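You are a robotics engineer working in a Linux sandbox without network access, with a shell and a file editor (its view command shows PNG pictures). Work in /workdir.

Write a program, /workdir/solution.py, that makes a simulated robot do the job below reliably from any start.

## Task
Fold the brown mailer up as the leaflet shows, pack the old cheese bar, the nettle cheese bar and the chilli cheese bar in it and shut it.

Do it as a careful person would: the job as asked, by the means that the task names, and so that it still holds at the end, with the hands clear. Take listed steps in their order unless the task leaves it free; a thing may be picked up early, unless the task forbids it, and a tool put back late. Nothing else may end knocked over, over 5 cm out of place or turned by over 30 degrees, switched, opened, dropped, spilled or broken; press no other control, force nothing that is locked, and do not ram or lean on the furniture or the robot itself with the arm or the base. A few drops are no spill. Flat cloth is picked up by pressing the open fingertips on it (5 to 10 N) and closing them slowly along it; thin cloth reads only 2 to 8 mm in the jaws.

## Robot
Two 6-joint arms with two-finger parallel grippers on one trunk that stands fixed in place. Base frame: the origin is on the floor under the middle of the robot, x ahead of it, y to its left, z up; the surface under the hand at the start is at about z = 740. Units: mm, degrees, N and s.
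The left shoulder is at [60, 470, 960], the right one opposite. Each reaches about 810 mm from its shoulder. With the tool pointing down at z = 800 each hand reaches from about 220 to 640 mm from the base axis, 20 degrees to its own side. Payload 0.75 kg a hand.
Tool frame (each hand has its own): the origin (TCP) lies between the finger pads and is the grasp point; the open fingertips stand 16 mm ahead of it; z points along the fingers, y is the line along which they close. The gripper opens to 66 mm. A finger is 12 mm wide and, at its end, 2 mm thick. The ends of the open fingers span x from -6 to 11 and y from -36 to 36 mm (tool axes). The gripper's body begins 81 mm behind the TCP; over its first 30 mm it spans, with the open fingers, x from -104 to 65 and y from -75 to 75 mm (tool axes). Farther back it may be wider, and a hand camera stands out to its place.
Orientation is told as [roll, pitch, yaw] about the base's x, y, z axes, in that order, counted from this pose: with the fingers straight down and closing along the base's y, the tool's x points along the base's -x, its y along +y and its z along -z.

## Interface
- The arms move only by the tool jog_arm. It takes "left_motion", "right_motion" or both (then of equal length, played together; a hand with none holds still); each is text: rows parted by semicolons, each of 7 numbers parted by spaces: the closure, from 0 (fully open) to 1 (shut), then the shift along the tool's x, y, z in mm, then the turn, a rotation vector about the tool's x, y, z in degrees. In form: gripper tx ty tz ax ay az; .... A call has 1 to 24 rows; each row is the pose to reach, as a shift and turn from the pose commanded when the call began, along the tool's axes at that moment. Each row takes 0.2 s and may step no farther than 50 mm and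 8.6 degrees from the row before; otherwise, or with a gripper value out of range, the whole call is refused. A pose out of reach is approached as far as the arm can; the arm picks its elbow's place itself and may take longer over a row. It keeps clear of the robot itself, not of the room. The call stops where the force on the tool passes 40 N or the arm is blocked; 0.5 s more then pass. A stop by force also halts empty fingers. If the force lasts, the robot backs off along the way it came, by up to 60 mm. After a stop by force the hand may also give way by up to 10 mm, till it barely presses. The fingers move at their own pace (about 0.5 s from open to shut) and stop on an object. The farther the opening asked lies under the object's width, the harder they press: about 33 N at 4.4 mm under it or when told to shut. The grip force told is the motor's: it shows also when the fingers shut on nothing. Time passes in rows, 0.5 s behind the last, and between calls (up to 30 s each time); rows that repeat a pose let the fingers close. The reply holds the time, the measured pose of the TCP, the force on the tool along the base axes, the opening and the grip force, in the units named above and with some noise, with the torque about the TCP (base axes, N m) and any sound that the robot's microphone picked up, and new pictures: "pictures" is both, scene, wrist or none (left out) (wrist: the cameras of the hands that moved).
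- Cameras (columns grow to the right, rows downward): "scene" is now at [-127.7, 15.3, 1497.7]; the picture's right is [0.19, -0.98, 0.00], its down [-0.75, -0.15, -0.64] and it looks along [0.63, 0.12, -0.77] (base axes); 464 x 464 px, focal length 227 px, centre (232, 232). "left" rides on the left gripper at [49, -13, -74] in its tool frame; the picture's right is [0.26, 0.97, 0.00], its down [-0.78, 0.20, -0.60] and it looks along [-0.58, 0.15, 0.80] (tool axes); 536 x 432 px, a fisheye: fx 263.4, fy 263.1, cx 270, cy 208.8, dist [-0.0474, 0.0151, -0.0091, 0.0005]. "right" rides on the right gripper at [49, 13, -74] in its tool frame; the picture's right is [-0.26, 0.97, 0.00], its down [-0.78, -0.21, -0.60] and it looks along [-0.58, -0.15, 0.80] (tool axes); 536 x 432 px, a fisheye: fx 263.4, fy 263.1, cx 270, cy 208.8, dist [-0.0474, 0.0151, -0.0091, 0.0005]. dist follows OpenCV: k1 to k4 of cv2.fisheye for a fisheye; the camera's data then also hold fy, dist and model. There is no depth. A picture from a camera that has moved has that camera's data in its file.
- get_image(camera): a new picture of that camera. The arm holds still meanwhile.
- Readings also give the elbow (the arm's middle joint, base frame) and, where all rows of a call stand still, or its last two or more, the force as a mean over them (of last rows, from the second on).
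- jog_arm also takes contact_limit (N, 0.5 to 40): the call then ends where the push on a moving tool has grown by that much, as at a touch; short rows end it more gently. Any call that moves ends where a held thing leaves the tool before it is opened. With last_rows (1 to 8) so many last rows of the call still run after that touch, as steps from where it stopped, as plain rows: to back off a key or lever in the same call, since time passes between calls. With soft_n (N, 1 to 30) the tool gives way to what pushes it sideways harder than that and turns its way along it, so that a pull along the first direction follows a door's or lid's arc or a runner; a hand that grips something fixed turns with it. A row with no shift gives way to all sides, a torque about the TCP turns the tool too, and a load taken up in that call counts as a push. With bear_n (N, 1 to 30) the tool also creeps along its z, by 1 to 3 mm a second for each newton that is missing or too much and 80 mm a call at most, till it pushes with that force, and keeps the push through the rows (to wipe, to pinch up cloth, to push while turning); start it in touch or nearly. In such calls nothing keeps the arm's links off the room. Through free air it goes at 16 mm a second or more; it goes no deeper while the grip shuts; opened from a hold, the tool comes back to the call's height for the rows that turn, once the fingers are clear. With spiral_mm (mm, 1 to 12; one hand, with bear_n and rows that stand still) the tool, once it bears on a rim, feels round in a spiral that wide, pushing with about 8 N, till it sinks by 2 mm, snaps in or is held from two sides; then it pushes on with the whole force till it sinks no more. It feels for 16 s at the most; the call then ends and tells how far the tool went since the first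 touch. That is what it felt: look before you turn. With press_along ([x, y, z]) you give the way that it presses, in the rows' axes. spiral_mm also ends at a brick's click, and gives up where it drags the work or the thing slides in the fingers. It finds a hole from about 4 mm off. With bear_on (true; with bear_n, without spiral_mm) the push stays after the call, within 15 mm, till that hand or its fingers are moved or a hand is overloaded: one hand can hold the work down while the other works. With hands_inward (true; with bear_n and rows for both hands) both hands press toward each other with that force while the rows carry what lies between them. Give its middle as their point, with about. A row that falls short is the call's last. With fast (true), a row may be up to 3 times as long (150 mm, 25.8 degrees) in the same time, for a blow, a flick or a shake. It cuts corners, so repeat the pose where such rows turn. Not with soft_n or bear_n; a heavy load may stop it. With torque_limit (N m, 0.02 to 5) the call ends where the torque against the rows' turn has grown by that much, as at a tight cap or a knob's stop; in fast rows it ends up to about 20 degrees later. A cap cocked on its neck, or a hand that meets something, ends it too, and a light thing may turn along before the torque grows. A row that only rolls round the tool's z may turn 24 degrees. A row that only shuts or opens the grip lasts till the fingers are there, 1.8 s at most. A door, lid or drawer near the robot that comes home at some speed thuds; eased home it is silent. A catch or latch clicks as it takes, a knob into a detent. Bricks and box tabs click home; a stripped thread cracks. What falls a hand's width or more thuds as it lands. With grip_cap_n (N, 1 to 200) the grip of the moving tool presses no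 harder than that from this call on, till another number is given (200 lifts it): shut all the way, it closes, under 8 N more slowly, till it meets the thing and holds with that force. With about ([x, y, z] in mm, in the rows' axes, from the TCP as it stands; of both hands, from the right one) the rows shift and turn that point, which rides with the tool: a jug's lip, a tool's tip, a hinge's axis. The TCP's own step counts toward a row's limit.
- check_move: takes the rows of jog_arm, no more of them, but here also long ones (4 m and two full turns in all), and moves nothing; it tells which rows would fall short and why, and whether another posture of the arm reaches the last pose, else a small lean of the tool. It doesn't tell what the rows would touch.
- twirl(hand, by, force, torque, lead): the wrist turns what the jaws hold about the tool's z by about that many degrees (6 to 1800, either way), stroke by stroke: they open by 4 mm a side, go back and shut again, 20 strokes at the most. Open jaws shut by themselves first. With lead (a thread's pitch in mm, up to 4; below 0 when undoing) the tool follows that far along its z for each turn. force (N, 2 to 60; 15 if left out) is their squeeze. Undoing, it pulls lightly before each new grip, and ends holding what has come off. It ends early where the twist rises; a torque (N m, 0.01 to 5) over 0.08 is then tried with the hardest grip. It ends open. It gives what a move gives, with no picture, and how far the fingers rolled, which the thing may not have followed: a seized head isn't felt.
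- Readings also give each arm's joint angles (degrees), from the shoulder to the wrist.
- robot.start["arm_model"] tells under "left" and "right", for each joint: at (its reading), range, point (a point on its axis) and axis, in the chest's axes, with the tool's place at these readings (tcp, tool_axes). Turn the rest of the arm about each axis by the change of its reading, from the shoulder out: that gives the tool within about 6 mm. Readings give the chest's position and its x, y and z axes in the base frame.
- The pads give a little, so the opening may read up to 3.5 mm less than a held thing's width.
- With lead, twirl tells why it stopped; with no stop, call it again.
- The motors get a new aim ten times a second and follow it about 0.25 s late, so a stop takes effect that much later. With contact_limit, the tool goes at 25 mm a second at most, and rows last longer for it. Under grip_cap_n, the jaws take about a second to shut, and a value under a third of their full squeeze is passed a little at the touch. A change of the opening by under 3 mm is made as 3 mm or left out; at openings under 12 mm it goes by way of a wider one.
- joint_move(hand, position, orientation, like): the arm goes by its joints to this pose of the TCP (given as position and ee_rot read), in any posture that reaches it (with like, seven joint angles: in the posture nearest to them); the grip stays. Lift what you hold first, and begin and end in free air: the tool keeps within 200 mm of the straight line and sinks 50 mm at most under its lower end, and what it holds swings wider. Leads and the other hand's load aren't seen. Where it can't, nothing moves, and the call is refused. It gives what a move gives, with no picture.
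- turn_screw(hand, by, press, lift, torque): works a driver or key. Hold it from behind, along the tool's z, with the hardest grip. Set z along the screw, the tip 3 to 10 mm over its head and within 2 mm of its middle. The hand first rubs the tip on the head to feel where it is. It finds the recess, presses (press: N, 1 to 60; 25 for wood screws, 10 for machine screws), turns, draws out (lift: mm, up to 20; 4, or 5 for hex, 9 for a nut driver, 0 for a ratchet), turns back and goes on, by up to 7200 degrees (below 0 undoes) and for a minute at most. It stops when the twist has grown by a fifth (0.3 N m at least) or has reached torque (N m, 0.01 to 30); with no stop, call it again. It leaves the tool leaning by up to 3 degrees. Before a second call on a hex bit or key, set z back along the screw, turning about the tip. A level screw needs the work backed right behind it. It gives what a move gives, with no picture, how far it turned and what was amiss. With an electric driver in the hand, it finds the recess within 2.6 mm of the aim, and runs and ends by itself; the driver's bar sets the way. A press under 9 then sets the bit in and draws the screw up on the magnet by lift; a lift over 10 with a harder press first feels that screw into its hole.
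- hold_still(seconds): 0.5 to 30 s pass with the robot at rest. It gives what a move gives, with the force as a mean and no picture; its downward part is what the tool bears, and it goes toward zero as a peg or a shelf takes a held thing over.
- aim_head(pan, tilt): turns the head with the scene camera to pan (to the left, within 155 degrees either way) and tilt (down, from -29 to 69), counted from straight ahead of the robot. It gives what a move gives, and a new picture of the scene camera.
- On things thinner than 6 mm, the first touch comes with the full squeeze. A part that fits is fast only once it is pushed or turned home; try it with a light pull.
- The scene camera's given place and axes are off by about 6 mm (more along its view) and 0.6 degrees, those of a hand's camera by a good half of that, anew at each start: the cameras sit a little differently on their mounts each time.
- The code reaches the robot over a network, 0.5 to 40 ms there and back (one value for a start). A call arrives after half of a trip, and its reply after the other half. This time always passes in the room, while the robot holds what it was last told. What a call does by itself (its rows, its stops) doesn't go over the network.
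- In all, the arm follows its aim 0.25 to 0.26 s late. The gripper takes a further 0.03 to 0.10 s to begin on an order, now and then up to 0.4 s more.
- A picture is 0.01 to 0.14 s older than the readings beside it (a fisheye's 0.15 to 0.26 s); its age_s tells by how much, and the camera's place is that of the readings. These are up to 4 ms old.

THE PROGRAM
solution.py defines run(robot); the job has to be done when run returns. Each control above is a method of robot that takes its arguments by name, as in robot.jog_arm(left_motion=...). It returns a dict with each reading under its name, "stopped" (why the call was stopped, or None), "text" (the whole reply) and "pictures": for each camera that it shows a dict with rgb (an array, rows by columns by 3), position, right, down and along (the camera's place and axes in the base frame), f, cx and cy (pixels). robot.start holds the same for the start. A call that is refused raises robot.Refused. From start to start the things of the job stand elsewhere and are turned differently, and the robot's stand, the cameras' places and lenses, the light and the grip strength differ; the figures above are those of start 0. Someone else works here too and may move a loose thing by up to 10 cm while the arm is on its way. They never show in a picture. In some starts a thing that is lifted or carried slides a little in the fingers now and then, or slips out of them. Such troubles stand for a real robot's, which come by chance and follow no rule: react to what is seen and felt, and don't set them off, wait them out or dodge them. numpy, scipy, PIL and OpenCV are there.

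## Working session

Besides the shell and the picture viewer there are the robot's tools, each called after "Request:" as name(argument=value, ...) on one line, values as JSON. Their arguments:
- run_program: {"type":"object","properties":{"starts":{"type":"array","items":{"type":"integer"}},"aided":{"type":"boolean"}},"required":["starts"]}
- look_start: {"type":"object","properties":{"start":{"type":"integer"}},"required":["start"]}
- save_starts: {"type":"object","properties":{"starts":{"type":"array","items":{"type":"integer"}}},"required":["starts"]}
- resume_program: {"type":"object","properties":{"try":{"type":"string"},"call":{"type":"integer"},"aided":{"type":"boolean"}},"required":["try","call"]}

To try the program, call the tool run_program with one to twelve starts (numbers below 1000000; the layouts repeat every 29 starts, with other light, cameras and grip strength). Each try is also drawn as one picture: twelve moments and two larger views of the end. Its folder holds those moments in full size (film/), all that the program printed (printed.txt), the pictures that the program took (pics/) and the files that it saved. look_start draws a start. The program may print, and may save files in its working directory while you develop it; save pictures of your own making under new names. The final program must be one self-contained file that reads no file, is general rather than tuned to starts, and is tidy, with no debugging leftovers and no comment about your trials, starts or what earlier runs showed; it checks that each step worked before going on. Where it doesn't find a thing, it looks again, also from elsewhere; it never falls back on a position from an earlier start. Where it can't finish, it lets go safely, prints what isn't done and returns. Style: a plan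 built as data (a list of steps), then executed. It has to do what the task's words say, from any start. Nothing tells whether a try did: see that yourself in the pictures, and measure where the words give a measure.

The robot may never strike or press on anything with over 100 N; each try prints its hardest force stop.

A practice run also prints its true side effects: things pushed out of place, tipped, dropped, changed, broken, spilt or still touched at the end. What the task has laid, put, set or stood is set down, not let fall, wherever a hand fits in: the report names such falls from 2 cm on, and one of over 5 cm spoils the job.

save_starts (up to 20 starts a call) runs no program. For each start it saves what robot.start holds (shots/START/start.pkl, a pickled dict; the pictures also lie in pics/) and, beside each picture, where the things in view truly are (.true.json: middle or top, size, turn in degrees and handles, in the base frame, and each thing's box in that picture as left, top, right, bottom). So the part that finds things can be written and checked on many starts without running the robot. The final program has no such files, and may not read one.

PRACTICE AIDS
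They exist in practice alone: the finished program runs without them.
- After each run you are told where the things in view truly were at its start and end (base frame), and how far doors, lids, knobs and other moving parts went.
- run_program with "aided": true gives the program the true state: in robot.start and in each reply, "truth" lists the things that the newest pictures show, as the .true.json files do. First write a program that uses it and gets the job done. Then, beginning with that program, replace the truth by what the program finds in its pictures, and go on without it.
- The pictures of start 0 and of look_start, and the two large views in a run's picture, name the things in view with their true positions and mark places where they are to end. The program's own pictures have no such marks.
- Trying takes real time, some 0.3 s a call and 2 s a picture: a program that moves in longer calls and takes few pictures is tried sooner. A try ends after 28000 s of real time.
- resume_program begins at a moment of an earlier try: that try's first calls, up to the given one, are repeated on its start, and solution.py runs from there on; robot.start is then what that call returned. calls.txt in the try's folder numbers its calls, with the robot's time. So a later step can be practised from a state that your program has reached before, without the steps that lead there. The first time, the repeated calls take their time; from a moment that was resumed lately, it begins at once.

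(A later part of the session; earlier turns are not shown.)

Request:
run_program(starts=[1,2,4,5,6,8,9,10,13], aided=true)

```text
start 1: the program ran to its end; ended at 1168 s after 762 calls; force stops 0; side effects: none; picture: runs/078_start1/film.png
truly, at the start (base frame, mm): brown mailer middle [366.0, 64.0, 741.0], turned -101.0 degrees; old cheese bar middle [452.0, 477.0, 749.0], turned 127.0 degrees; brown mailer inside top [369.0, 64.0, 743.0], turned -101.0 degrees; nettle cheese bar middle [376.0, 352.0, 749.0], turned -40.0 degrees; chilli cheese bar middle [532.0, -184.0, 749.0], turned -60.0 degrees; brown mailer right front ear middle [255.0, -42.0, 741.0], turned to -0.0 degrees (shut 90.0, open 0.0); brown mailer right outer wall middle [340.0, -66.0, 741.0], turned to -0.0 degrees (shut 90.0, open 0.0); brown mailer right wall top middle [333.0, -98.0, 741.0], turned to 0.0 degrees (shut 90.0, open 0.0); brown mailer right inner wall middle [327.0, -130.0, 741.0], turned to 0.0 degrees (shut 90.0, open 0.0); brown mailer front wall middle [279.0, 82.0, 741.0], turned to 0.0 degrees (shut 90.0, open 0.0); brown mailer right back ear middle [426.0, -76.0, 741.0], turned to 0.0 degrees (shut 90.0, open 0.0); brown mailer left inner wall middle [404.0, 259.0, 741.0], turned to 0.0 degrees (shut 90.0, open 0.0); brown mailer left front ear middle [305.0, 205.0, 741.0], turned to -0.0 degrees (shut 90.0, open 0.0); brown mailer left wall top middle [398.0, 227.0, 741.0], turned to 0.0 degrees (shut 90.0, open 0.0); brown mailer back wall middle [452.0, 47.0, 741.0], turned to -0.0 degrees (shut 90.0, open 0.0); brown mailer left outer wall middle [392.0, 195.0, 741.0], turned to -0.0 degrees (shut 90.0, open 0.0)
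truly, at the end (base frame, mm): brown mailer left wall top middle [395.0, 102.0, 801.0], turned to 88.6 degrees (shut 90.0, open 0.0); brown mailer right wall top middle [390.0, -98.0, 801.0], turned to 87.3 degrees (shut 90.0, open 0.0); brown mailer left outer wall middle [395.0, 106.0, 771.0], turned to 89.5 degrees (shut 90.0, open 0.0); brown mailer right outer wall middle [390.0, -101.0, 771.0], turned to 89.5 degrees (shut 90.0, open 0.0); brown mailer right inner wall middle [390.0, -94.0, 772.0], turned to 92.0 degrees (shut 90.0, open 0.0); brown mailer left lid wing middle [394.0, 93.0, 777.0], turned to 93.5 degrees (shut 90.0, open 0.0)
truly, parts that move: brown mailer right front ear turns from 90 (shut) to 0 (open) degrees: -0 at the start, -22.7 to 148.7 on the way, 89.5 at the end; brown mailer right outer wall turns from 90 (shut) to 0 (open) degrees: -0 at the start, -0.1 to 90.4 on the way, 89.5 at the end; brown mailer right wall top turns from 90 (shut) to 0 (open) degrees: 0 at the start, 0 to 97.3 on the way, 87.3 at the end; brown mailer right inner wall turns from 90 (shut) to 0 (open) degrees: 0 at the start, 0 to 110.6 on the way, 92 at the end; brown mailer front wall turns from 90 (shut) to 0 (open) degrees: 0 at the start, 0 to 144.5 on the way, 89.2 at the end; brown mailer right back ear turns from 90 (shut) to 0 (open) degrees: 0 at the start, -4.9 to 148.1 on the way, 89.5 at the end; brown mailer left inner wall turns from 90 (shut) to 0 (open) degrees: 0 at the start, 0 to 107 on the way, 90.8 at the end; brown mailer left front ear turns from 90 (shut) to 0 (open) degrees: -0 at the start, -22.7 to 144.8 on the way, 89.5 at the end
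done

start 2: the program ran to its end; ended at 294 s after 249 calls; force stops 0; side effects: none; picture: runs/078_start2/film.png
truly, at the start (base frame, mm): brown mailer middle [306.0, 81.0, 741.0], turned -97.0 degrees; old cheese bar middle [346.0, 413.0, 749.0], turned -37.0 degrees; brown mailer inside top [310.0, 80.0, 743.0], turned -97.0 degrees; nettle cheese bar middle [569.0, 349.0, 749.0], turned 44.0 degrees; chilli cheese bar middle [462.0, -246.0, 749.0], turned 104.0 degrees; brown mailer right outer wall middle [291.0, -51.0, 741.0], turned to -0.0 degrees (shut 90.0, open 0.0); brown mailer right wall top middle [287.0, -84.0, 741.0], turned to 0.0 degrees (shut 90.0, open 0.0); brown mailer right inner wall middle [283.0, -116.0, 741.0], turned to 0.0 degrees (shut 90.0, open 0.0); brown mailer left inner wall middle [330.0, 277.0, 741.0], turned to 0.0 degrees (shut 90.0, open 0.0); brown mailer right front ear middle [205.0, -34.0, 741.0], turned to -0.0 degrees (shut 90.0, open 0.0); brown mailer right back ear middle [378.0, -55.0, 741.0], turned to 0.0 degrees (shut 90.0, open 0.0); brown mailer left wall top middle [326.0, 245.0, 741.0], turned to 0.0 degrees (shut 90.0, open 0.0); brown mailer left back ear middle [408.0, 196.0, 741.0], turned to 0.0 degrees (shut 90.0, open 0.0); brown mailer left outer wall middle [322.0, 213.0, 741.0], turned to -0.0 degrees (shut 90.0, open 0.0); brown mailer left lid wing middle [495.0, 173.0, 741.0], turned to 0.0 degrees (shut 90.0, open 0.0); brown mailer front wall middle [219.0, 91.0, 741.0], turned to 0.0 degrees (shut 90.0, open 0.0)
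truly, at the end (base frame, mm): brown mailer middle [302.0, 64.0, 742.0], turned -84.0 degrees; old cheese bar middle [438.0, 462.0, 749.0], turned 149.0 degrees; brown mailer inside top [306.0, 65.0, 743.0], turned -84.0 degrees; nettle cheese bar middle [569.0, 349.0, 749.0], turned 44.0 degrees; chilli cheese bar middle [486.0, -373.0, 749.0], turned -19.0 degrees; brown mailer left inner wall middle [281.0, 261.0, 742.0], turned to 0.0 degrees (shut 90.0, open 0.0); brown mailer left wall top middle [285.0, 229.0, 742.0], turned to 0.0 degrees (shut 90.0, open 0.0); brown mailer left outer wall middle [288.0, 197.0, 742.0], turned to 0.0 degrees (shut 90.0, open 0.0); brown mailer left back ear middle [376.0, 198.0, 750.0], turned to 18.0 degrees (shut 90.0, open 0.0); brown mailer left front ear middle [202.0, 180.0, 742.0], turned to 0.0 degrees (shut 90.0, open 0.0); brown mailer left lid wing middle [466.0, 196.0, 742.0], turned to 0.2 degrees (shut 90.0, open 0.0); brown mailer right inner wall middle [323.0, -133.0, 742.0], turned to 0.0 degrees (shut 90.0, open 0.0); brown mailer right wall top middle [320.0, -101.0, 742.0], turned to 0.0 degrees (shut 90.0, open 0.0)
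truly, parts that move: brown mailer right outer wall turns from 90 (shut) to 0 (open) degrees: -0 at the start, -0 to -0 on the way, -0 at the end; brown mailer right wall top turns from 90 (shut) to 0 (open) degrees: 0 at the start, 0 to 0 on the way, 0 at the end; brown mailer right inner wall turns from 90 (shut) to 0 (open) degrees: 0 at the start, 0 to 0 on the way, 0 at the end; brown mailer left inner wall turns from 90 (shut) to 0 (open) degrees: 0 at the start, 0 to 0 on the way, 0 at the end; brown mailer right front ear turns from 90 (shut) to 0 (open) degrees: -0 at the start, -0 to -0 on the way, 0 at the end; brown mailer right back ear turns from 90 (shut) to 0 (open) degrees: 0 at the start, 0 to 0 on the way, 0 at the end; brown mailer left wall top turns from 90 (shut) to 0 (open) degrees: 0 at the start, 0 to 0 on the way, 0 at the end; brown mailer left back ear turns from 90 (shut) to 0 (open) degrees: 0 at the start, 0 to 38.9 on the way, 18 at the end
not done: raise the back wall; raise the front wall; fold the left ears in; fold the right ears in; stand the walls upright; roll the right side wall

start 4: the program ran to its end; ended at 1276 s after 845 calls; force stops 0; side effects: none; picture: runs/078_start4/film.png
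truly, at the start (base frame, mm): brown mailer middle [369.0, -18.0, 741.0], turned -117.0 degrees; old cheese bar middle [357.0, 320.0, 749.0], turned -145.0 degrees; brown mailer inside top [373.0, -20.0, 743.0], turned -117.0 degrees; nettle cheese bar middle [590.0, 206.0, 749.0], turned -164.0 degrees; chilli cheese bar middle [488.0, -354.0, 749.0], turned -33.0 degrees; brown mailer right outer wall middle [310.0, -137.0, 741.0], turned to -0.0 degrees (shut 90.0, open 0.0); brown mailer right wall top middle [295.0, -167.0, 741.0], turned to 0.0 degrees (shut 90.0, open 0.0); brown mailer right back ear middle [391.0, -170.0, 741.0], turned to 0.0 degrees (shut 90.0, open 0.0); brown mailer right front ear middle [235.0, -92.0, 741.0], turned to -0.0 degrees (shut 90.0, open 0.0); brown mailer right inner wall middle [281.0, -196.0, 741.0], turned to 0.0 degrees (shut 90.0, open 0.0); brown mailer back wall middle [449.0, -58.0, 741.0], turned to -0.0 degrees (shut 90.0, open 0.0); brown mailer front wall middle [290.0, 21.0, 741.0], turned to 0.0 degrees (shut 90.0, open 0.0); brown mailer right lid wing middle [476.0, -199.0, 741.0], turned to 0.0 degrees (shut 90.0, open 0.0); brown mailer lid middle [526.0, -97.0, 741.0], turned to -0.0 degrees (shut 90.0, open 0.0); brown mailer left front ear middle [348.0, 133.0, 741.0], turned to -0.0 degrees (shut 90.0, open 0.0); brown mailer left outer wall middle [429.0, 100.0, 741.0], turned to -0.0 degrees (shut 90.0, open 0.0)
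truly, at the end (base frame, mm): brown mailer middle [386.0, -8.0, 741.0], turned -81.0 degrees; old cheese bar middle [402.0, -62.0, 752.0], turned 12.0 degrees; brown mailer inside top [390.0, -7.0, 743.0], turned -81.0 degrees; nettle cheese bar middle [385.0, 56.0, 752.0], turned -174.0 degrees; chilli cheese bar middle [392.0, -6.0, 752.0], turned 9.0 degrees; brown mailer left lid wing middle [409.0, 90.0, 859.0], turned to 87.8 degrees (shut 90.0, open 0.0); brown mailer right lid wing middle [438.0, -91.0, 859.0], turned to 93.2 degrees (shut 90.0, open 0.0); brown mailer right wall top middle [402.0, -107.0, 801.0], turned to 87.0 degrees (shut 90.0, open 0.0); brown mailer right front ear middle [369.0, -112.0, 770.0], turned to 89.5 degrees (shut 90.0, open 0.0); brown mailer left wall top middle [370.0, 91.0, 801.0], turned to 87.5 degrees (shut 90.0, open 0.0); brown mailer right outer wall middle [402.0, -110.0, 771.0], turned to 89.5 degrees (shut 90.0, open 0.0); brown mailer right inner wall middle [401.0, -103.0, 772.0], turned to 92.3 degrees (shut 90.0, open 0.0); brown mailer left outer wall middle [370.0, 95.0, 771.0], turned to 89.5 degrees (shut 90.0, open 0.0); brown mailer right back ear middle [434.0, -101.0, 770.0], turned to 89.5 degrees (shut 90.0, open 0.0)
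truly, parts that move: brown mailer right outer wall turns from 90 (shut) to 0 (open) degrees: -0 at the start, -0.1 to 90.4 on the way, 89.5 at the end; brown mailer right wall top turns from 90 (shut) to 0 (open) degrees: 0 at the start, 0 to 97.6 on the way, 87 at the end; brown mailer right back ear turns from 90 (shut) to 0 (open) degrees: 0 at the start, -21 to 148.6 on the way, 89.5 at the end; brown mailer right front ear turns from 90 (shut) to 0 (open) degrees: -0 at the start, -25.8 to 155.6 on the way, 89.5 at the end; brown mailer right inner wall turns from 90 (shut) to 0 (open) degrees: 0 at the start, 0 to 110.3 on the way, 92.3 at the end; brown mailer back wall turns from 90 (shut) to 0 (open) degrees: -0 at the start, -0 to 144.1 on the way, 89.8 at the end; brown mailer front wall turns from 90 (shut) to 0 (open) degrees: 0 at the start, 0 to 145.6 on the way, 89.4 at the end; brown mailer right lid wing turns from 90 (shut) to 0 (open) degrees: 0 at the start, 0 to 157.1 on the way, 93.2 at the end
not done: tuck the lid in; press the lid home

start 5: the program ran to its end; ended at 965 s after 647 calls; force stops 2, the hardest at 40 N; side effects: none; picture: runs/078_start5/film.png
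truly, at the start (base frame, mm): brown mailer middle [252.0, 9.0, 741.0], turned -84.0 degrees; old cheese bar middle [403.0, 258.0, 749.0], turned 100.0 degrees; brown mailer inside top [256.0, 10.0, 743.0], turned -84.0 degrees; nettle cheese bar middle [379.0, 394.0, 749.0], turned -50.0 degrees; chilli cheese bar middle [295.0, -309.0, 749.0], turned -134.0 degrees; brown mailer right back ear middle [351.0, -108.0, 741.0], turned to 0.0 degrees (shut 90.0, open 0.0); brown mailer right outer wall middle [265.0, -123.0, 741.0], turned to -0.0 degrees (shut 90.0, open 0.0); brown mailer right wall top middle [269.0, -156.0, 741.0], turned to 0.0 degrees (shut 90.0, open 0.0); brown mailer right lid wing middle [439.0, -87.0, 741.0], turned to 0.0 degrees (shut 90.0, open 0.0); brown mailer back wall middle [341.0, 18.0, 741.0], turned to -0.0 degrees (shut 90.0, open 0.0); brown mailer left lid wing middle [417.0, 140.0, 741.0], turned to 0.0 degrees (shut 90.0, open 0.0); brown mailer left back ear middle [327.0, 143.0, 741.0], turned to 0.0 degrees (shut 90.0, open 0.0); brown mailer right inner wall middle [272.0, -188.0, 741.0], turned to 0.0 degrees (shut 90.0, open 0.0); brown mailer lid middle [427.0, 27.0, 741.0], turned to -0.0 degrees (shut 90.0, open 0.0); brown mailer left inner wall middle [233.0, 207.0, 741.0], turned to 0.0 degrees (shut 90.0, open 0.0); brown mailer left wall top middle [236.0, 174.0, 741.0], turned to 0.0 degrees (shut 90.0, open 0.0)
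truly, at the end (base frame, mm): brown mailer middle [397.0, -16.0, 741.0], turned -68.0 degrees; old cheese bar middle [498.0, 373.0, 749.0], turned -41.0 degrees; brown mailer inside top [400.0, -14.0, 743.0], turned -68.0 degrees; nettle cheese bar middle [443.0, 474.0, 749.0], turned -149.0 degrees; chilli cheese bar middle [435.0, -441.0, 749.0], turned -148.0 degrees; brown mailer left lid wing middle [409.0, 112.0, 859.0], turned to 0.1 degrees (shut 90.0, open 0.0); brown mailer left wall top middle [344.0, 114.0, 791.0], turned to 32.4 degrees (shut 90.0, open 0.0); brown mailer left inner wall middle [354.0, 89.0, 804.0], turned to 77.3 degrees (shut 90.0, open 0.0); brown mailer right front ear middle [404.0, -121.0, 769.0], turned to 89.5 degrees (shut 90.0, open 0.0); brown mailer right wall top middle [434.0, -109.0, 801.0], turned to 86.5 degrees (shut 90.0, open 0.0); brown mailer left outer wall middle [351.0, 97.0, 765.0], turned to 51.7 degrees (shut 90.0, open 0.0); brown mailer right lid wing middle [494.0, -99.0, 859.0], turned to 1.3 degrees (shut 90.0, open 0.0); brown mailer right outer wall middle [436.0, -112.0, 771.0], turned to 89.5 degrees (shut 90.0, open 0.0); brown mailer right inner wall middle [433.0, -105.0, 772.0], turned to 92.8 degrees (shut 90.0, open 0.0)
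truly, parts that move: brown mailer right back ear turns from 90 (shut) to 0 (open) degrees: 0 at the start, -1.1 to 147.7 on the way, 89.5 at the end; brown mailer right outer wall turns from 90 (shut) to 0 (open) degrees: -0 at the start, -0.1 to 90.4 on the way, 89.5 at the end; brown mailer right wall top turns from 90 (shut) to 0 (open) degrees: 0 at the start, -0.1 to 90.7 on the way, 86.5 at the end; brown mailer right lid wing turns from 90 (shut) to 0 (open) degrees: 0 at the start, 0 to 2 on the way, 1.3 at the end; brown mailer back wall turns from 90 (shut) to 0 (open) degrees: -0 at the start, -0 to 141.9 on the way, 90.3 at the end; brown mailer left lid wing turns from 90 (shut) to 0 (open) degrees: 0 at the start, 0 to 0.1 on the way, 0.1 at the end; brown mailer left back ear turns from 90 (shut) to 0 (open) degrees: 0 at the start, -15.7 to 150.9 on the way, 90.1 at the end; brown mailer right inner wall turns from 90 (shut) to 0 (open) degrees: 0 at the start, 0 to 110.4 on the way, 92.8 at the end
not done: roll the left side wall in; pack the old cheese bar; pack the nettle cheese bar; pack the chilli cheese bar; bend the lid's left wing and it

start 6: the program ran to its end; ended at 1193 s after 782 calls; force stops 0; side effects: none; picture: runs/078_start6/film.png
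truly, at the start (base frame, mm): brown mailer middle [378.0, -1.0, 741.0], turned -58.0 degrees; old cheese bar middle [444.0, 382.0, 749.0], turned -126.0 degrees; brown mailer inside top [381.0, 1.0, 743.0], turned -58.0 degrees; nettle cheese bar middle [663.0, 161.0, 749.0], turned -60.0 degrees; chilli cheese bar middle [584.0, -268.0, 749.0], turned -58.0 degrees; brown mailer left back ear middle [386.0, 152.0, 741.0], turned to 0.0 degrees (shut 90.0, open 0.0); brown mailer left wall top middle [291.0, 141.0, 741.0], turned to 0.0 degrees (shut 90.0, open 0.0); brown mailer left inner wall middle [274.0, 168.0, 741.0], turned to 0.0 degrees (shut 90.0, open 0.0); brown mailer left lid wing middle [469.0, 188.0, 741.0], turned to 0.0 degrees (shut 90.0, open 0.0); brown mailer right front ear middle [369.0, -154.0, 741.0], turned to -0.0 degrees (shut 90.0, open 0.0); brown mailer left outer wall middle [308.0, 113.0, 741.0], turned to -0.0 degrees (shut 90.0, open 0.0); brown mailer front wall middle [302.0, -47.0, 741.0], turned to 0.0 degrees (shut 90.0, open 0.0); brown mailer right outer wall middle [447.0, -114.0, 741.0], turned to -0.0 degrees (shut 90.0, open 0.0); brown mailer right wall top middle [464.0, -142.0, 741.0], turned to 0.0 degrees (shut 90.0, open 0.0); brown mailer back wall middle [453.0, 45.0, 741.0], turned to -0.0 degrees (shut 90.0, open 0.0); brown mailer right inner wall middle [481.0, -170.0, 741.0], turned to 0.0 degrees (shut 90.0, open 0.0)
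truly, at the end (base frame, mm): brown mailer left wall top middle [394.0, 105.0, 801.0], turned to 88.5 degrees (shut 90.0, open 0.0); brown mailer right wall top middle [383.0, -95.0, 801.0], turned to 87.6 degrees (shut 90.0, open 0.0); brown mailer left outer wall middle [395.0, 108.0, 771.0], turned to 89.5 degrees (shut 90.0, open 0.0); brown mailer right outer wall middle [383.0, -99.0, 771.0], turned to 89.5 degrees (shut 90.0, open 0.0); brown mailer right inner wall middle [383.0, -92.0, 772.0], turned to 91.7 degrees (shut 90.0, open 0.0); brown mailer left lid wing middle [394.0, 95.0, 777.0], turned to 94.1 degrees (shut 90.0, open 0.0)
truly, parts that move: brown mailer left back ear turns from 90 (shut) to 0 (open) degrees: 0 at the start, -18.9 to 145.7 on the way, 89.5 at the end; brown mailer left wall top turns from 90 (shut) to 0 (open) degrees: 0 at the start, -0.2 to 99 on the way, 88.5 at the end; brown mailer left inner wall turns from 90 (shut) to 0 (open) degrees: 0 at the start, 0 to 107.2 on the way, 90.8 at the end; brown mailer left lid wing turns from 90 (shut) to 0 (open) degrees: 0 at the start, 0 to 158.5 on the way, 94.1 at the end; brown mailer right front ear turns from 90 (shut) to 0 (open) degrees: -0 at the start, -19.9 to 148.7 on the way, 89.5 at the end; brown mailer left outer wall turns from 90 (shut) to 0 (open) degrees: -0 at the start, -0.1 to 90.3 on the way, 89.5 at the end; brown mailer front wall turns from 90 (shut) to 0 (open) degrees: 0 at the start, 0 to 143.4 on the way, 89.2 at the end; brown mailer right outer wall turns from 90 (shut) to 0 (open) degrees: -0 at the start, -0.1 to 90.4 on the way, 89.5 at the end
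done

start 8: the program ran to its end; ended at 1198 s after 783 calls; force stops 0; side effects: none; picture: runs/078_start8/film.png
truly, at the start (base frame, mm): brown mailer middle [311.0, 98.0, 741.0], turned -84.0 degrees; old cheese bar middle [471.0, 290.0, 749.0], turned 21.0 degrees; brown mailer inside top [315.0, 98.0, 743.0], turned -84.0 degrees; nettle cheese bar middle [474.0, 440.0, 749.0], turned 74.0 degrees; chilli cheese bar middle [297.0, -243.0, 749.0], turned 12.0 degrees; brown mailer right outer wall middle [325.0, -34.0, 741.0], turned to -0.0 degrees (shut 90.0, open 0.0); brown mailer right wall top middle [328.0, -67.0, 741.0], turned to 0.0 degrees (shut 90.0, open 0.0); brown mailer right back ear middle [411.0, -19.0, 741.0], turned to 0.0 degrees (shut 90.0, open 0.0); brown mailer right inner wall middle [331.0, -99.0, 741.0], turned to 0.0 degrees (shut 90.0, open 0.0); brown mailer right front ear middle [237.0, -36.0, 741.0], turned to -0.0 degrees (shut 90.0, open 0.0); brown mailer back wall middle [400.0, 107.0, 741.0], turned to -0.0 degrees (shut 90.0, open 0.0); brown mailer right lid wing middle [498.0, 2.0, 741.0], turned to 0.0 degrees (shut 90.0, open 0.0); brown mailer front wall middle [224.0, 89.0, 741.0], turned to 0.0 degrees (shut 90.0, open 0.0); brown mailer lid middle [486.0, 116.0, 741.0], turned to -0.0 degrees (shut 90.0, open 0.0); brown mailer left inner wall middle [292.0, 295.0, 741.0], turned to 0.0 degrees (shut 90.0, open 0.0); brown mailer left wall top middle [295.0, 263.0, 741.0], turned to 0.0 degrees (shut 90.0, open 0.0)
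truly, at the end (base frame, mm): brown mailer right wall top middle [369.0, -99.0, 801.0], turned to 87.8 degrees (shut 90.0, open 0.0); brown mailer left wall top middle [394.0, 100.0, 801.0], turned to 88.4 degrees (shut 90.0, open 0.0); brown mailer right outer wall middle [368.0, -102.0, 771.0], turned to 89.5 degrees (shut 90.0, open 0.0); brown mailer left outer wall middle [395.0, 103.0, 771.0], turned to 89.5 degrees (shut 90.0, open 0.0); brown mailer right inner wall middle [369.0, -95.0, 772.0], turned to 91.5 degrees (shut 90.0, open 0.0); brown mailer left lid wing middle [393.0, 91.0, 777.0], turned to 93.5 degrees (shut 90.0, open 0.0)
truly, parts that move: brown mailer right outer wall turns from 90 (shut) to 0 (open) degrees: -0 at the start, -0.1 to 90.4 on the way, 89.5 at the end; brown mailer right wall top turns from 90 (shut) to 0 (open) degrees: 0 at the start, -0.1 to 97.1 on the way, 87.8 at the end; brown mailer right back ear turns from 90 (shut) to 0 (open) degrees: 0 at the start, -1 to 147.2 on the way, 89.5 at the end; brown mailer right inner wall turns from 90 (shut) to 0 (open) degrees: 0 at the start, 0 to 110.1 on the way, 91.5 at the end; brown mailer right front ear turns from 90 (shut) to 0 (open) degrees: -0 at the start, -20.8 to 149.7 on the way, 89.5 at the end; brown mailer back wall turns from 90 (shut) to 0 (open) degrees: -0 at the start, -0 to 142.6 on the way, 91.2 at the end; brown mailer right lid wing turns from 90 (shut) to 0 (open) degrees: 0 at the start, 0 to 155.4 on the way, 89 at the end; brown mailer front wall turns from 90 (shut) to 0 (open) degrees: 0 at the start, 0 to 143.8 on the way, 89.2 at the end
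done

start 9: the program ran to its end; ended at 1290 s after 854 calls; force stops 0; side effects: none; picture: runs/078_start9/film.png
truly, at the start (base frame, mm): brown mailer middle [274.0, -137.0, 741.0], turned -67.0 degrees; old cheese bar middle [424.0, 118.0, 749.0], turned -15.0 degrees; brown mailer inside top [277.0, -135.0, 743.0], turned -67.0 degrees; nettle cheese bar middle [600.0, 226.0, 749.0], turned -173.0 degrees; chilli cheese bar middle [443.0, -387.0, 749.0], turned 146.0 degrees; brown mailer left lid wing middle [391.0, 38.0, 741.0], turned to 0.0 degrees (shut 90.0, open 0.0); brown mailer left back ear middle [304.0, 14.0, 741.0], turned to 0.0 degrees (shut 90.0, open 0.0); brown mailer left wall top middle [208.0, 16.0, 741.0], turned to 0.0 degrees (shut 90.0, open 0.0); brown mailer left outer wall middle [221.0, -14.0, 741.0], turned to -0.0 degrees (shut 90.0, open 0.0); brown mailer left inner wall middle [195.0, 45.0, 741.0], turned to 0.0 degrees (shut 90.0, open 0.0); brown mailer lid middle [435.0, -67.0, 741.0], turned to -0.0 degrees (shut 90.0, open 0.0); brown mailer back wall middle [355.0, -101.0, 741.0], turned to -0.0 degrees (shut 90.0, open 0.0); brown mailer tuck flap middle [511.0, -34.0, 741.0], turned to -0.0 degrees (shut 90.0, open 0.0); brown mailer left front ear middle [144.0, -55.0, 741.0], turned to -0.0 degrees (shut 90.0, open 0.0); brown mailer right inner wall middle [352.0, -319.0, 741.0], turned to 0.0 degrees (shut 90.0, open 0.0); brown mailer right wall top middle [339.0, -289.0, 741.0], turned to 0.0 degrees (shut 90.0, open 0.0)
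truly, at the end (base frame, mm): brown mailer middle [378.0, -9.0, 741.0], turned -85.0 degrees; old cheese bar middle [388.0, -66.0, 752.0], turned -174.0 degrees; brown mailer inside top [382.0, -8.0, 743.0], turned -85.0 degrees; nettle cheese bar middle [382.0, 50.0, 752.0], turned 179.0 degrees; chilli cheese bar middle [385.0, -7.0, 752.0], turned -175.0 degrees; brown mailer right lid wing middle [424.0, -96.0, 860.0], turned to 92.8 degrees (shut 90.0, open 0.0); brown mailer right wall top middle [387.0, -108.0, 801.0], turned to 87.1 degrees (shut 90.0, open 0.0); brown mailer left lid wing middle [408.0, 86.0, 859.0], turned to 92.4 degrees (shut 90.0, open 0.0); brown mailer right front ear middle [354.0, -111.0, 770.0], turned to 89.5 degrees (shut 90.0, open 0.0); brown mailer left wall top middle [369.0, 91.0, 801.0], turned to 87.3 degrees (shut 90.0, open 0.0); brown mailer right inner wall middle [386.0, -105.0, 772.0], turned to 92.2 degrees (shut 90.0, open 0.0); brown mailer left outer wall middle [368.0, 95.0, 771.0], turned to 89.5 degrees (shut 90.0, open 0.0)
truly, parts that move: brown mailer left lid wing turns from 90 (shut) to 0 (open) degrees: 0 at the start, 0 to 155.9 on the way, 92.4 at the end; brown mailer left back ear turns from 90 (shut) to 0 (open) degrees: 0 at the start, -7 to 145.6 on the way, 89.5 at the end; brown mailer left wall top turns from 90 (shut) to 0 (open) degrees: 0 at the start, 0 to 98.4 on the way, 87.3 at the end; brown mailer left outer wall turns from 90 (shut) to 0 (open) degrees: -0 at the start, -0.1 to 90.4 on the way, 89.5 at the end; brown mailer left inner wall turns from 90 (shut) to 0 (open) degrees: 0 at the start, 0 to 106.8 on the way, 92 at the end; brown mailer lid turns from 90 (shut) to 0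 (open) degrees: -0 at the start, -1.1 to 4.5 on the way, -1.1 at the end; brown mailer back wall turns from 90 (shut) to 0 (open) degrees: -0 at the start, -0 to 144.2 on the way, 90 at the end; brown mailer tuck flap turns from 90 (shut) to 0 (open) degrees: -0 at the start, -0 to 147.3 on the way, 88.1 at the end
not done: tuck the lid in; press the lid home

start 10: the program ran to its end; ended at 1220 s after 819 calls; force stops 0; side effects: none; picture: runs/078_start10/film.png
truly, at the start (base frame, mm): brown mailer middle [357.0, -19.0, 741.0], turned -116.0 degrees; old cheese bar middle [373.0, 386.0, 749.0], turned 15.0 degrees; brown mailer inside top [361.0, -21.0, 743.0], turned -116.0 degrees; nettle cheese bar middle [326.0, 252.0, 749.0], turned 20.0 degrees; chilli cheese bar middle [382.0, -373.0, 749.0], turned 150.0 degrees; brown mailer right outer wall middle [299.0, -139.0, 741.0], turned to -0.0 degrees (shut 90.0, open 0.0); brown mailer right wall top middle [285.0, -168.0, 741.0], turned to 0.0 degrees (shut 90.0, open 0.0); brown mailer right back ear middle [380.0, -171.0, 741.0], turned to 0.0 degrees (shut 90.0, open 0.0); brown mailer right inner wall middle [270.0, -197.0, 741.0], turned to 0.0 degrees (shut 90.0, open 0.0); brown mailer right front ear middle [224.0, -94.0, 741.0], turned to -0.0 degrees (shut 90.0, open 0.0); brown mailer left front ear middle [334.0, 132.0, 741.0], turned to -0.0 degrees (shut 90.0, open 0.0); brown mailer left inner wall middle [444.0, 159.0, 741.0], turned to 0.0 degrees (shut 90.0, open 0.0); brown mailer left wall top middle [430.0, 130.0, 741.0], turned to 0.0 degrees (shut 90.0, open 0.0); brown mailer back wall middle [437.0, -58.0, 741.0], turned to -0.0 degrees (shut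 90.0, open 0.0); brown mailer left outer wall middle [415.0, 101.0, 741.0], turned to -0.0 degrees (shut 90.0, open 0.0); brown mailer right lid wing middle [466.0, -199.0, 741.0], turned to 0.0 degrees (shut 90.0, open 0.0)
truly, at the end (base frame, mm): brown mailer middle [383.0, -5.0, 741.0], turned -86.0 degrees; old cheese bar middle [396.0, -62.0, 752.0], turned -174.0 degrees; brown mailer inside top [387.0, -5.0, 743.0], turned -86.0 degrees; nettle cheese bar middle [389.0, 50.0, 752.0], turned 178.0 degrees; chilli cheese bar middle [389.0, -5.0, 752.0], turned 5.0 degrees; brown mailer right lid wing middle [429.0, -93.0, 860.0], turned to 92.6 degrees (shut 90.0, open 0.0); brown mailer left lid wing middle [415.0, 89.0, 860.0], turned to 91.9 degrees (shut 90.0, open 0.0); brown mailer right wall top middle [391.0, -105.0, 801.0], turned to 86.9 degrees (shut 90.0, open 0.0); brown mailer left wall top middle [376.0, 95.0, 801.0], turned to 87.5 degrees (shut 90.0, open 0.0); brown mailer right front ear middle [358.0, -107.0, 770.0], turned to 89.5 degrees (shut 90.0, open 0.0); brown mailer right inner wall middle [390.0, -101.0, 772.0], turned to 92.4 degrees (shut 90.0, open 0.0); brown mailer left outer wall middle [375.0, 98.0, 771.0], turned to 89.5 degrees (shut 90.0, open 0.0); brown mailer left inner wall middle [376.0, 91.0, 772.0], turned to 91.8 degrees (shut 90.0, open 0.0); brown mailer right back ear middle [423.0, -102.0, 770.0], turned to 89.5 degrees (shut 90.0, open 0.0)
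truly, parts that move: brown mailer right outer wall turns from 90 (shut) to 0 (open) degrees: -0 at the start, -0.1 to 90.4 on the way, 89.5 at the end; brown mailer right wall top turns from 90 (shut) to 0 (open) degrees: 0 at the start, -0.2 to 97.4 on the way, 86.9 at the end; brown mailer right back ear turns from 90 (shut) to 0 (open) degrees: 0 at the start, -16.7 to 147 on the way, 89.5 at the end; brown mailer right inner wall turns from 90 (shut) to 0 (open) degrees: 0 at the start, 0 to 110.3 on the way, 92.4 at the end; brown mailer right front ear turns from 90 (shut) to 0 (open) degrees: -0 at the start, -27 to 149.9 on the way, 89.5 at the end; brown mailer left front ear turns from 90 (shut) to 0 (open) degrees: -0 at the start, -27 to 145.2 on the way, 89.5 at the end; brown mailer left inner wall turns from 90 (shut) to 0 (open) degrees: 0 at the start, 0 to 107.3 on the way, 91.8 at the end; brown mailer left wall top turns from 90 (shut) to 0 (open) degrees: 0 at the start, 0 to 98.3 on the way, 87.5 at the end
not done: tuck the lid in; press the lid home

start 13: the program ran to its end; ended at 1248 s after 807 calls; force stops 0; side effects: none; picture: runs/078_start13/film.png
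truly, at the start (base frame, mm): brown mailer middle [322.0, 71.0, 741.0], turned -99.0 degrees; old cheese bar middle [532.0, 283.0, 749.0], turned -118.0 degrees; brown mailer inside top [326.0, 71.0, 743.0], turned -99.0 degrees; nettle cheese bar middle [473.0, 463.0, 749.0], turned 139.0 degrees; chilli cheese bar middle [505.0, -195.0, 749.0], turned -75.0 degrees; brown mailer right back ear middle [389.0, -67.0, 741.0], turned to 0.0 degrees (shut 90.0, open 0.0); brown mailer right outer wall middle [301.0, -60.0, 741.0], turned to -0.0 degrees (shut 90.0, open 0.0); brown mailer right wall top middle [296.0, -92.0, 741.0], turned to 0.0 degrees (shut 90.0, open 0.0); brown mailer right inner wall middle [291.0, -124.0, 741.0], turned to 0.0 degrees (shut 90.0, open 0.0); brown mailer left inner wall middle [353.0, 267.0, 741.0], turned to 0.0 degrees (shut 90.0, open 0.0); brown mailer left wall top middle [348.0, 235.0, 741.0], turned to 0.0 degrees (shut 90.0, open 0.0); brown mailer right front ear middle [216.0, -39.0, 741.0], turned to -0.0 degrees (shut 90.0, open 0.0); brown mailer back wall middle [410.0, 57.0, 741.0], turned to -0.0 degrees (shut 90.0, open 0.0); brown mailer right lid wing middle [479.0, -69.0, 741.0], turned to 0.0 degrees (shut 90.0, open 0.0); brown mailer left outer wall middle [343.0, 203.0, 741.0], turned to -0.0 degrees (shut 90.0, open 0.0); brown mailer left front ear middle [256.0, 210.0, 741.0], turned to -0.0 degrees (shut 90.0, open 0.0)
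truly, at the end (base frame, mm): brown mailer right wall top middle [403.0, -104.0, 801.0], turned to 87.5 degrees (shut 90.0, open 0.0); brown mailer left wall top middle [401.0, 96.0, 801.0], turned to 87.6 degrees (shut 90.0, open 0.0); brown mailer right outer wall middle [403.0, -107.0, 771.0], turned to 89.5 degrees (shut 90.0, open 0.0); brown mailer left outer wall middle [401.0, 100.0, 771.0], turned to 89.5 degrees (shut 90.0, open 0.0); brown mailer right inner wall middle [403.0, -100.0, 772.0], turned to 91.8 degrees (shut 90.0, open 0.0); brown mailer left lid wing middle [401.0, 87.0, 777.0], turned to 92.7 degrees (shut 90.0, open 0.0)
truly, parts that move: brown mailer right back ear turns from 90 (shut) to 0 (open) degrees: 0 at the start, -1.1 to 148.1 on the way, 89.5 at the end; brown mailer right outer wall turns from 90 (shut) to 0 (open) degrees: -0 at the start, -0.1 to 90.4 on the way, 89.5 at the end; brown mailer right wall top turns from 90 (shut) to 0 (open) degrees: 0 at the start, -0.1 to 97.9 on the way, 87.5 at the end; brown mailer right inner wall turns from 90 (shut) to 0 (open) degrees: 0 at the start, -0.2 to 109.9 on the way, 91.8 at the end; brown mailer left inner wall turns from 90 (shut) to 0 (open) degrees: 0 at the start, 0 to 107.5 on the way, 91.7 at the end; brown mailer left wall top turns from 90 (shut) to 0 (open) degrees: 0 at the start, -0.1 to 98.7 on the way, 87.6 at the end; brown mailer right front ear turns from 90 (shut) to 0 (open) degrees: -0 at the start, -26.5 to 153.1 on the way, 89.5 at the end; brown mailer back wall turns from 90 (shut) to 0 (open) degrees: -0 at the start, -0 to 142.8 on the way, 91.1 at the end
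done
```

```bash
cd /workdir; for s in 4 9 10; do echo "--- $s"; awk '/== .*bend the tuck square/{p=1} p' runs/078_start$s/log.txt | cut -c1-200 | head -40; done; echo "--- 1";  awk '/== .*bend the tuck square/{p=1} p' runs/078_start1/log.txt | cut -c1-200
```

```text
--- 4
== 1182 bend the tuck square lead -1
1190 in 24,20,164 e-5,-2,-0 F0,-2,7 op58 l=3 t=108
1194 over 40,20,144 e-2,-2,3 F-7,7,0 op20 l=1 t=148
1205 off 23,150,216 e2,-1,10 F8,-6,1 op65 M386,-8 y9 z741 t0 l=-1 t=87
1215 LOOK 391,-7,9 d0.3,0.5,-0.4 m0.95/1214 l=0 t=83(87) Lw=82(88) Rw=86(93)
== 1215 tuck the lid in lead -1
tuck the lid in: the left hand cannot reach
1234 LOOK 391,-7,9 d0.0,0.5,-0.4 m0.96/1244 l=-0 t=87 Lw=81(88) Rw=84(93)
== 1234 tuck the lid in lead -1
tuck the lid in: the left hand cannot reach
1253 LOOK 391,-7,9 d0.1,0.7,-0.4 m0.95/1258 l=-0 t=87 Lw=80(88) Rw=82(93)
== 1253 tuck the lid in lead -1
tuck the lid in: the left hand cannot reach
1272 LOOK 391,-7,9 d0.0,0.7,-0.4 m0.96/1242 l=-0 t=87 Lw=78(88) Rw=80(93)
not done: tuck the lid in; press the lid home
--- 9
== 1197 bend the tuck square lead -1
1205 in 22,20,164 e-4,-1,-1 F-1,-1,6 op58 l=2 t=106
1207 over 39,20,144 e-2,-2,3 F-6,6,6 op20 t=147
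1219 off 21,150,215 e1,-1,-0 F7,-6,-0 op65 l=-1 t=88
1229 LOOK 383,-9,6 d-0.4,1.2,-0.0 m0.92/1239 l=0 t=89 Lw=86(92) Rw=87(93)
== 1229 tuck the lid in lead -1
tuck the lid in: the left hand cannot reach
1248 LOOK 383,-10,6 d-0.5,0.9,-0.1 m0.92/1272 l=-0 t=89 Lw=85(92) Rw=85(93)
== 1248 tuck the lid in lead -1
tuck the lid in: the left hand cannot reach
1267 LOOK 383,-10,6 d-0.5,1.1,-0.1 m0.92/1266 l=-0 t=89 Lw=84(92) Rw=84(93)
== 1267 tuck the lid in lead -1
tuck the lid in: the left hand cannot reach
1286 LOOK 383,-10,6 d-0.4,1.0,-0.1 m0.92/1263 l=-0 t=89 Lw=84(92) Rw=83(93)
not done: tuck the lid in; press the lid home
--- 10
== 1131 bend the tuck square lead -1
1139 in 24,20,165 e-3,-1,-0 F0,-2,7 op58 t=109
1142 over 40,20,144 e-2,-2,2 F-3,3,0 op20 l=2 t=150
1154 off 23,150,216 e2,-1,8 F8,-6,-0 op66 l=-1 t=90
1164 LOOK 383,-5,5 d0.1,0.3,0.2 m0.95/1224 l=-1 t=90 Lw=84(92) Rw=88(93)
== 1164 tuck the lid in lead -1
tuck the lid in: the left hand cannot reach
1181 LOOK 383,-5,5 d0.0,0.2,0.3 m0.96/1262 l=-1 t=90 Lw=83(92) Rw=86(93)
== 1181 tuck the lid in lead -1
tuck the lid in: the left hand cannot reach
1199 LOOK 383,-5,5 d0.0,0.1,0.2 m0.95/1274 l=-1 t=90 Lw=81(92) Rw=84(93)
== 1199 tuck the lid in lead -1
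tuck the lid in: the left hand cannot reach
1216 LOOK 383,-5,5 d0.1,0.1,0.3 m0.96/1266 l=-0 t=90 Lw=79(92) Rw=82(93)
not done: tuck the lid in; press the lid home
--- 1
== 1066 bend the tuck square lead 1
1074 in 24,20,164 e-3,-1,1 F1,-1,6 op58 t=108
1077 over 40,20,144 e-2,-2,2 F-2,1,-0 op20 t=150
1089 off 23,150,216 e4,2,9 F10,-5,2 op65 l=-1 t=90
1098 LOOK 389,1,-1 d0.5,-1.2,0.0 m0.95/1236 l=-0 t=90 Lw=86(94) Rw=88(91)
== 1098 tuck the lid in lead 1
1106 in 33,20,166 e-1,-1,0 F10,-9,3 op47 l=2 t=114
1107 l 33,20,165 e0,-2,-1 F10,-9,3 op28 t=122
1109 l -0,20,149 e3,0,2 F9,-8,3 op29 M390,3 y-1 z741 t0 b=91 l=15 t=120
1111 l -27,20,123 e3,1,4 F6,-7,2 op30 l=35 t=122
1112 l -40,20,99 e2,0,6 F2,-1,6 op34 l=49
1113 l -46,20,81 e-1,-2,2 F0,-0,6 op37 l=63 t=120
1114 l -47,20,66 e-4,-2,2 F-0,-2,6 op43 M392,2 y-1 z741 t0 l=71 t=113
1117 l -10,20,76 e-2,-1,-0 F-5,5,4 op51 l=78 t=99
1118 l -10,20,69 e1,1,-2 F-3,4,4 op64 l=86 t=94
1120 l -10,20,62 e-1,3,-2 F-6,7,12 op64 l=91 t=90
1123 pressed -10,20,62 e-0,3,-2 F-6,7,11 op64
1126 off -10,170,147 e-2,-1,-1 F6,-4,-2 op64
1135 LOOK 390,1,-1 d-0.2,-1.1,-0.0 m0.83/1184 l=89 t=91 Lw=86(94) Rw=88(91)
== 1135 press the lid home lead 1
1150 pressed -24,10,62 e-4,1,-4 F-3,3,21 op0
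1153 off -24,160,147 e-0,-0,0 F7,-6,-2 op0
1164 LOOK 390,1,-1 d-0.0,-1.2,-0.0 m0.83/1177 l=90 t=91 Lw=86(94) Rw=88(91)
done
```

```bash
cd /workdir && echo "--- 2"; awk '/== .*raise the back/{p=1} p' runs/078_start2/log.txt | cut -c1-200 | head -40; echo "--- 5";  awk '/== .*stand the walls/{p=1} p' runs/078_start5/log.txt | cut -c1-200
```

```text
--- 2
== 203 raise the back wall lead 1
213 pinch 87,97,0 e-3,1,-0 F-6,7,25 op58
222 lifted 87,97,0 e-3,1,1 F-7,8,27 op56 Lbe=39
236 LOOK 299,62,6 d-0.0,0.1,-0.2 m0.97/1240 Lbe=20
raise the back wall: the left hand cannot reach
255 LOOK 299,62,6 d-0.1,0.3,-0.2 m0.97/1233 
== 255 raise the back wall lead 1
raise the back wall: the left hand cannot reach
273 LOOK 299,62,6 d-0.1,0.2,-0.2 m0.97/1235 
== 273 raise the back wall lead 1
raise the back wall: the left hand cannot reach
290 LOOK 299,62,6 d-0.1,0.2,-0.2 m0.97/1236 
not done: raise the back wall; raise the front wall; fold the left ears in; fold the right ears in; stand the walls upright; roll the right side wall in; roll the left side wall in; pack the old chees
--- 5
== 556 stand the walls upright lead 1
571 hold -8,-42,1 e-0,1,-0 F-0,-2,28 op0
576 front -90,140,85 e-0,-2,-0 F5,-5,-4 op0 f=86
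582 back 85,190,110 e0,4,-2 F8,-3,-5 op0 Rw=2 b=83
599 LOOK 378,7,-0 d0.3,0.9,0.7 m0.89/1264 f=88? b=83?
== 599 roll the right side wall in lead 1
614 pinch -8,166,1 e-0,3,-0 F-3,4,28 op58
622 lifted -8,166,1 e-1,4,-0 F-6,7,29 op55 Ri=33
637 LOOK 378,9,0 d-0.2,0.8,-0.1 m0.91/1270 Lbe=83(87) Rbe=84(87) Ro=-4(0) Ri=19(14)
651 hold -8,-42,1 e1,2,-0 F1,1,26 op0 M374,6 y0 z741 t0 Ri=14
661 bent -25,83,53 e0,-0,-1 F-5,5,10 op36 Rbe=90 Rfe=90 Ri=59 Ro=90 Rt=68
   shut (90.3,69.6,110.4) foot 96.9,2.9 op8.6 ff22 F [4. 7. 0.]
   light (89.7,79.6,100.8) foot 97.0,1.9 op9.7 ff3 F [-4. -5.  5.]
   open (89.6,79.2,99.9) foot 95.7,1.9 op29.5 ff0 F [ 1.  0. -6.]
685 ridge -24,97,61 e-0,1,-0 F2,-2,31 op0 M378,7 y0 z741 t0 Ri=93 Rt=87 b=88 f=88 click, click
   pressed (89.5,86.7,92.6) foot 95.8,1.1 op0.0 ff17 F [ 1.  0. -5.]
704 LOOK 383,9,0 d0.4,1.0,0.2 m0.89/1173 Lbe=82(86) Li=5(1) Ro=90
== 704 roll the left side wall in lead 1
718 pinch -8,166,-0 e-2,2,-0 F-5,5,28 op61 click, click
727 lifted -8,166,-0 e-2,2,0 F-7,9,32 op58 Lfe=90 Li=35 Lt=2
742 LOOK 384,9,0 d1.4,1.5,0.2 m0.92/1169 Lfe=81(85) Lbe=82(86) Lt=4(0) Li=19(15)
756 hold -8,-42,1 e-1,-0,0 F-4,-5,29 op0 Li=15 M378,5 y0 z741 t0
766 bent -25,83,53 e2,2,-1 F-2,5,8 op36 Lbe=90 Li=109 Lo=90 Lt=18
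   shut (90.5,48.4,125.9) foot 92.2,5.3 op11.9 ff14 F [ 4. -6. -4.]
   light (90.4,50.4,123.5) foot 91.7,5.2 op13.7 ff3 F [-3.  6.  5.]
   open (88.5,35.3,117.3) foot 72.1,13.7 op30.2 ff1 F [ 1. -0. -5.]
790 ridge -24,97,58 e-14,10,-22 F1,-3,9 op9 Li=120 Lt=60 M445,127 y88 z749 t7 l=-8
   pressed (90.4,59.7,119.8) foot 96.9,4.0 op8.3 ff17 F [ 1. -1. -5.]
   shut (90.5,55.8,122.9) foot 96.3,4.4 op8.6 ff15 F [0. 0. 1.]
   light (90.4,60.1,119.4) foot 96.9,3.9 op8.6 ff15 F [-7.  8. 20.]
   open (88.0,43.0,109.3) foot 71.2,13.6 op30.2 ff1 F [ 1. -0. -5.]
813 ridge -24,97,58 e-9,5,-16 F1,-3,16 op8 Lt=58 M449,126 y86 z741 t0 l=-15
   pressed (90.4,58.7,120.5) foot 96.6,4.1 op7.9 ff21 F [ 1. -0.  0.]
roll the left side wall in: stopped in row 8 (left hand): the force on the tool passed its limit at 40 N (the readings are from after the stop); the commanded pose is now the measured one
845 LOOK 417,-38,20 d1.4,-1.3,-0.0 m0.90/1287 Lbe=81(87) Lo=49(52) Lt=42(34) Li=71(78)
== 845 roll the left side wall in lead 1
862 hold -8,-42,1 e-1,1,-0 F-8,-3,28 op0 Li=77 Lo=52 Lt=34 M411,-39 y20 z741 t0 l=-1
871 bent -25,83,53 e4,-12,31 F-5,16,36 op31 Lbe=150 Li=74 Lo=71 Lt=42 f=91
   shut (73.6,42.9,72.3) foot 57.7,55.0 op0.0 ff17 F [  5. -12.  22.]
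roll the left side wall in: the fingers do not hold a rolled wall
910 LOOK 402,-13,22 d2.7,-1.1,-0.4 m0.70/1403 Lfe=81(88) Lbe=81(90) Lo=48(52) Lt=30(34) Li=83(78)
== 910 roll the left side wall in lead 1
927 hold -8,-42,1 e-1,2,-0 F-4,-3,30 op0 Li=77 Lo=52 Lt=34 M395,-14 y22 z741 t0 b=91
roll the left side wall in: stopped in row 12 (left hand): the force on the tool passed its limit at 40 N (the readings are from after the stop); the commanded pose is now the measured one
961 LOOK 403,-15,22 d1.6,-0.8,0.2 m0.80/1333 Lbe=81(90) Lo=49(52) Lt=24(32) Li=88(77)
not done: roll the left side wall in; pack the old cheese bar; pack the nettle cheese bar; pack the chilli cheese bar; bend the lid's left wing and its tuck; bend the lid's right wing and its tuck; be
```

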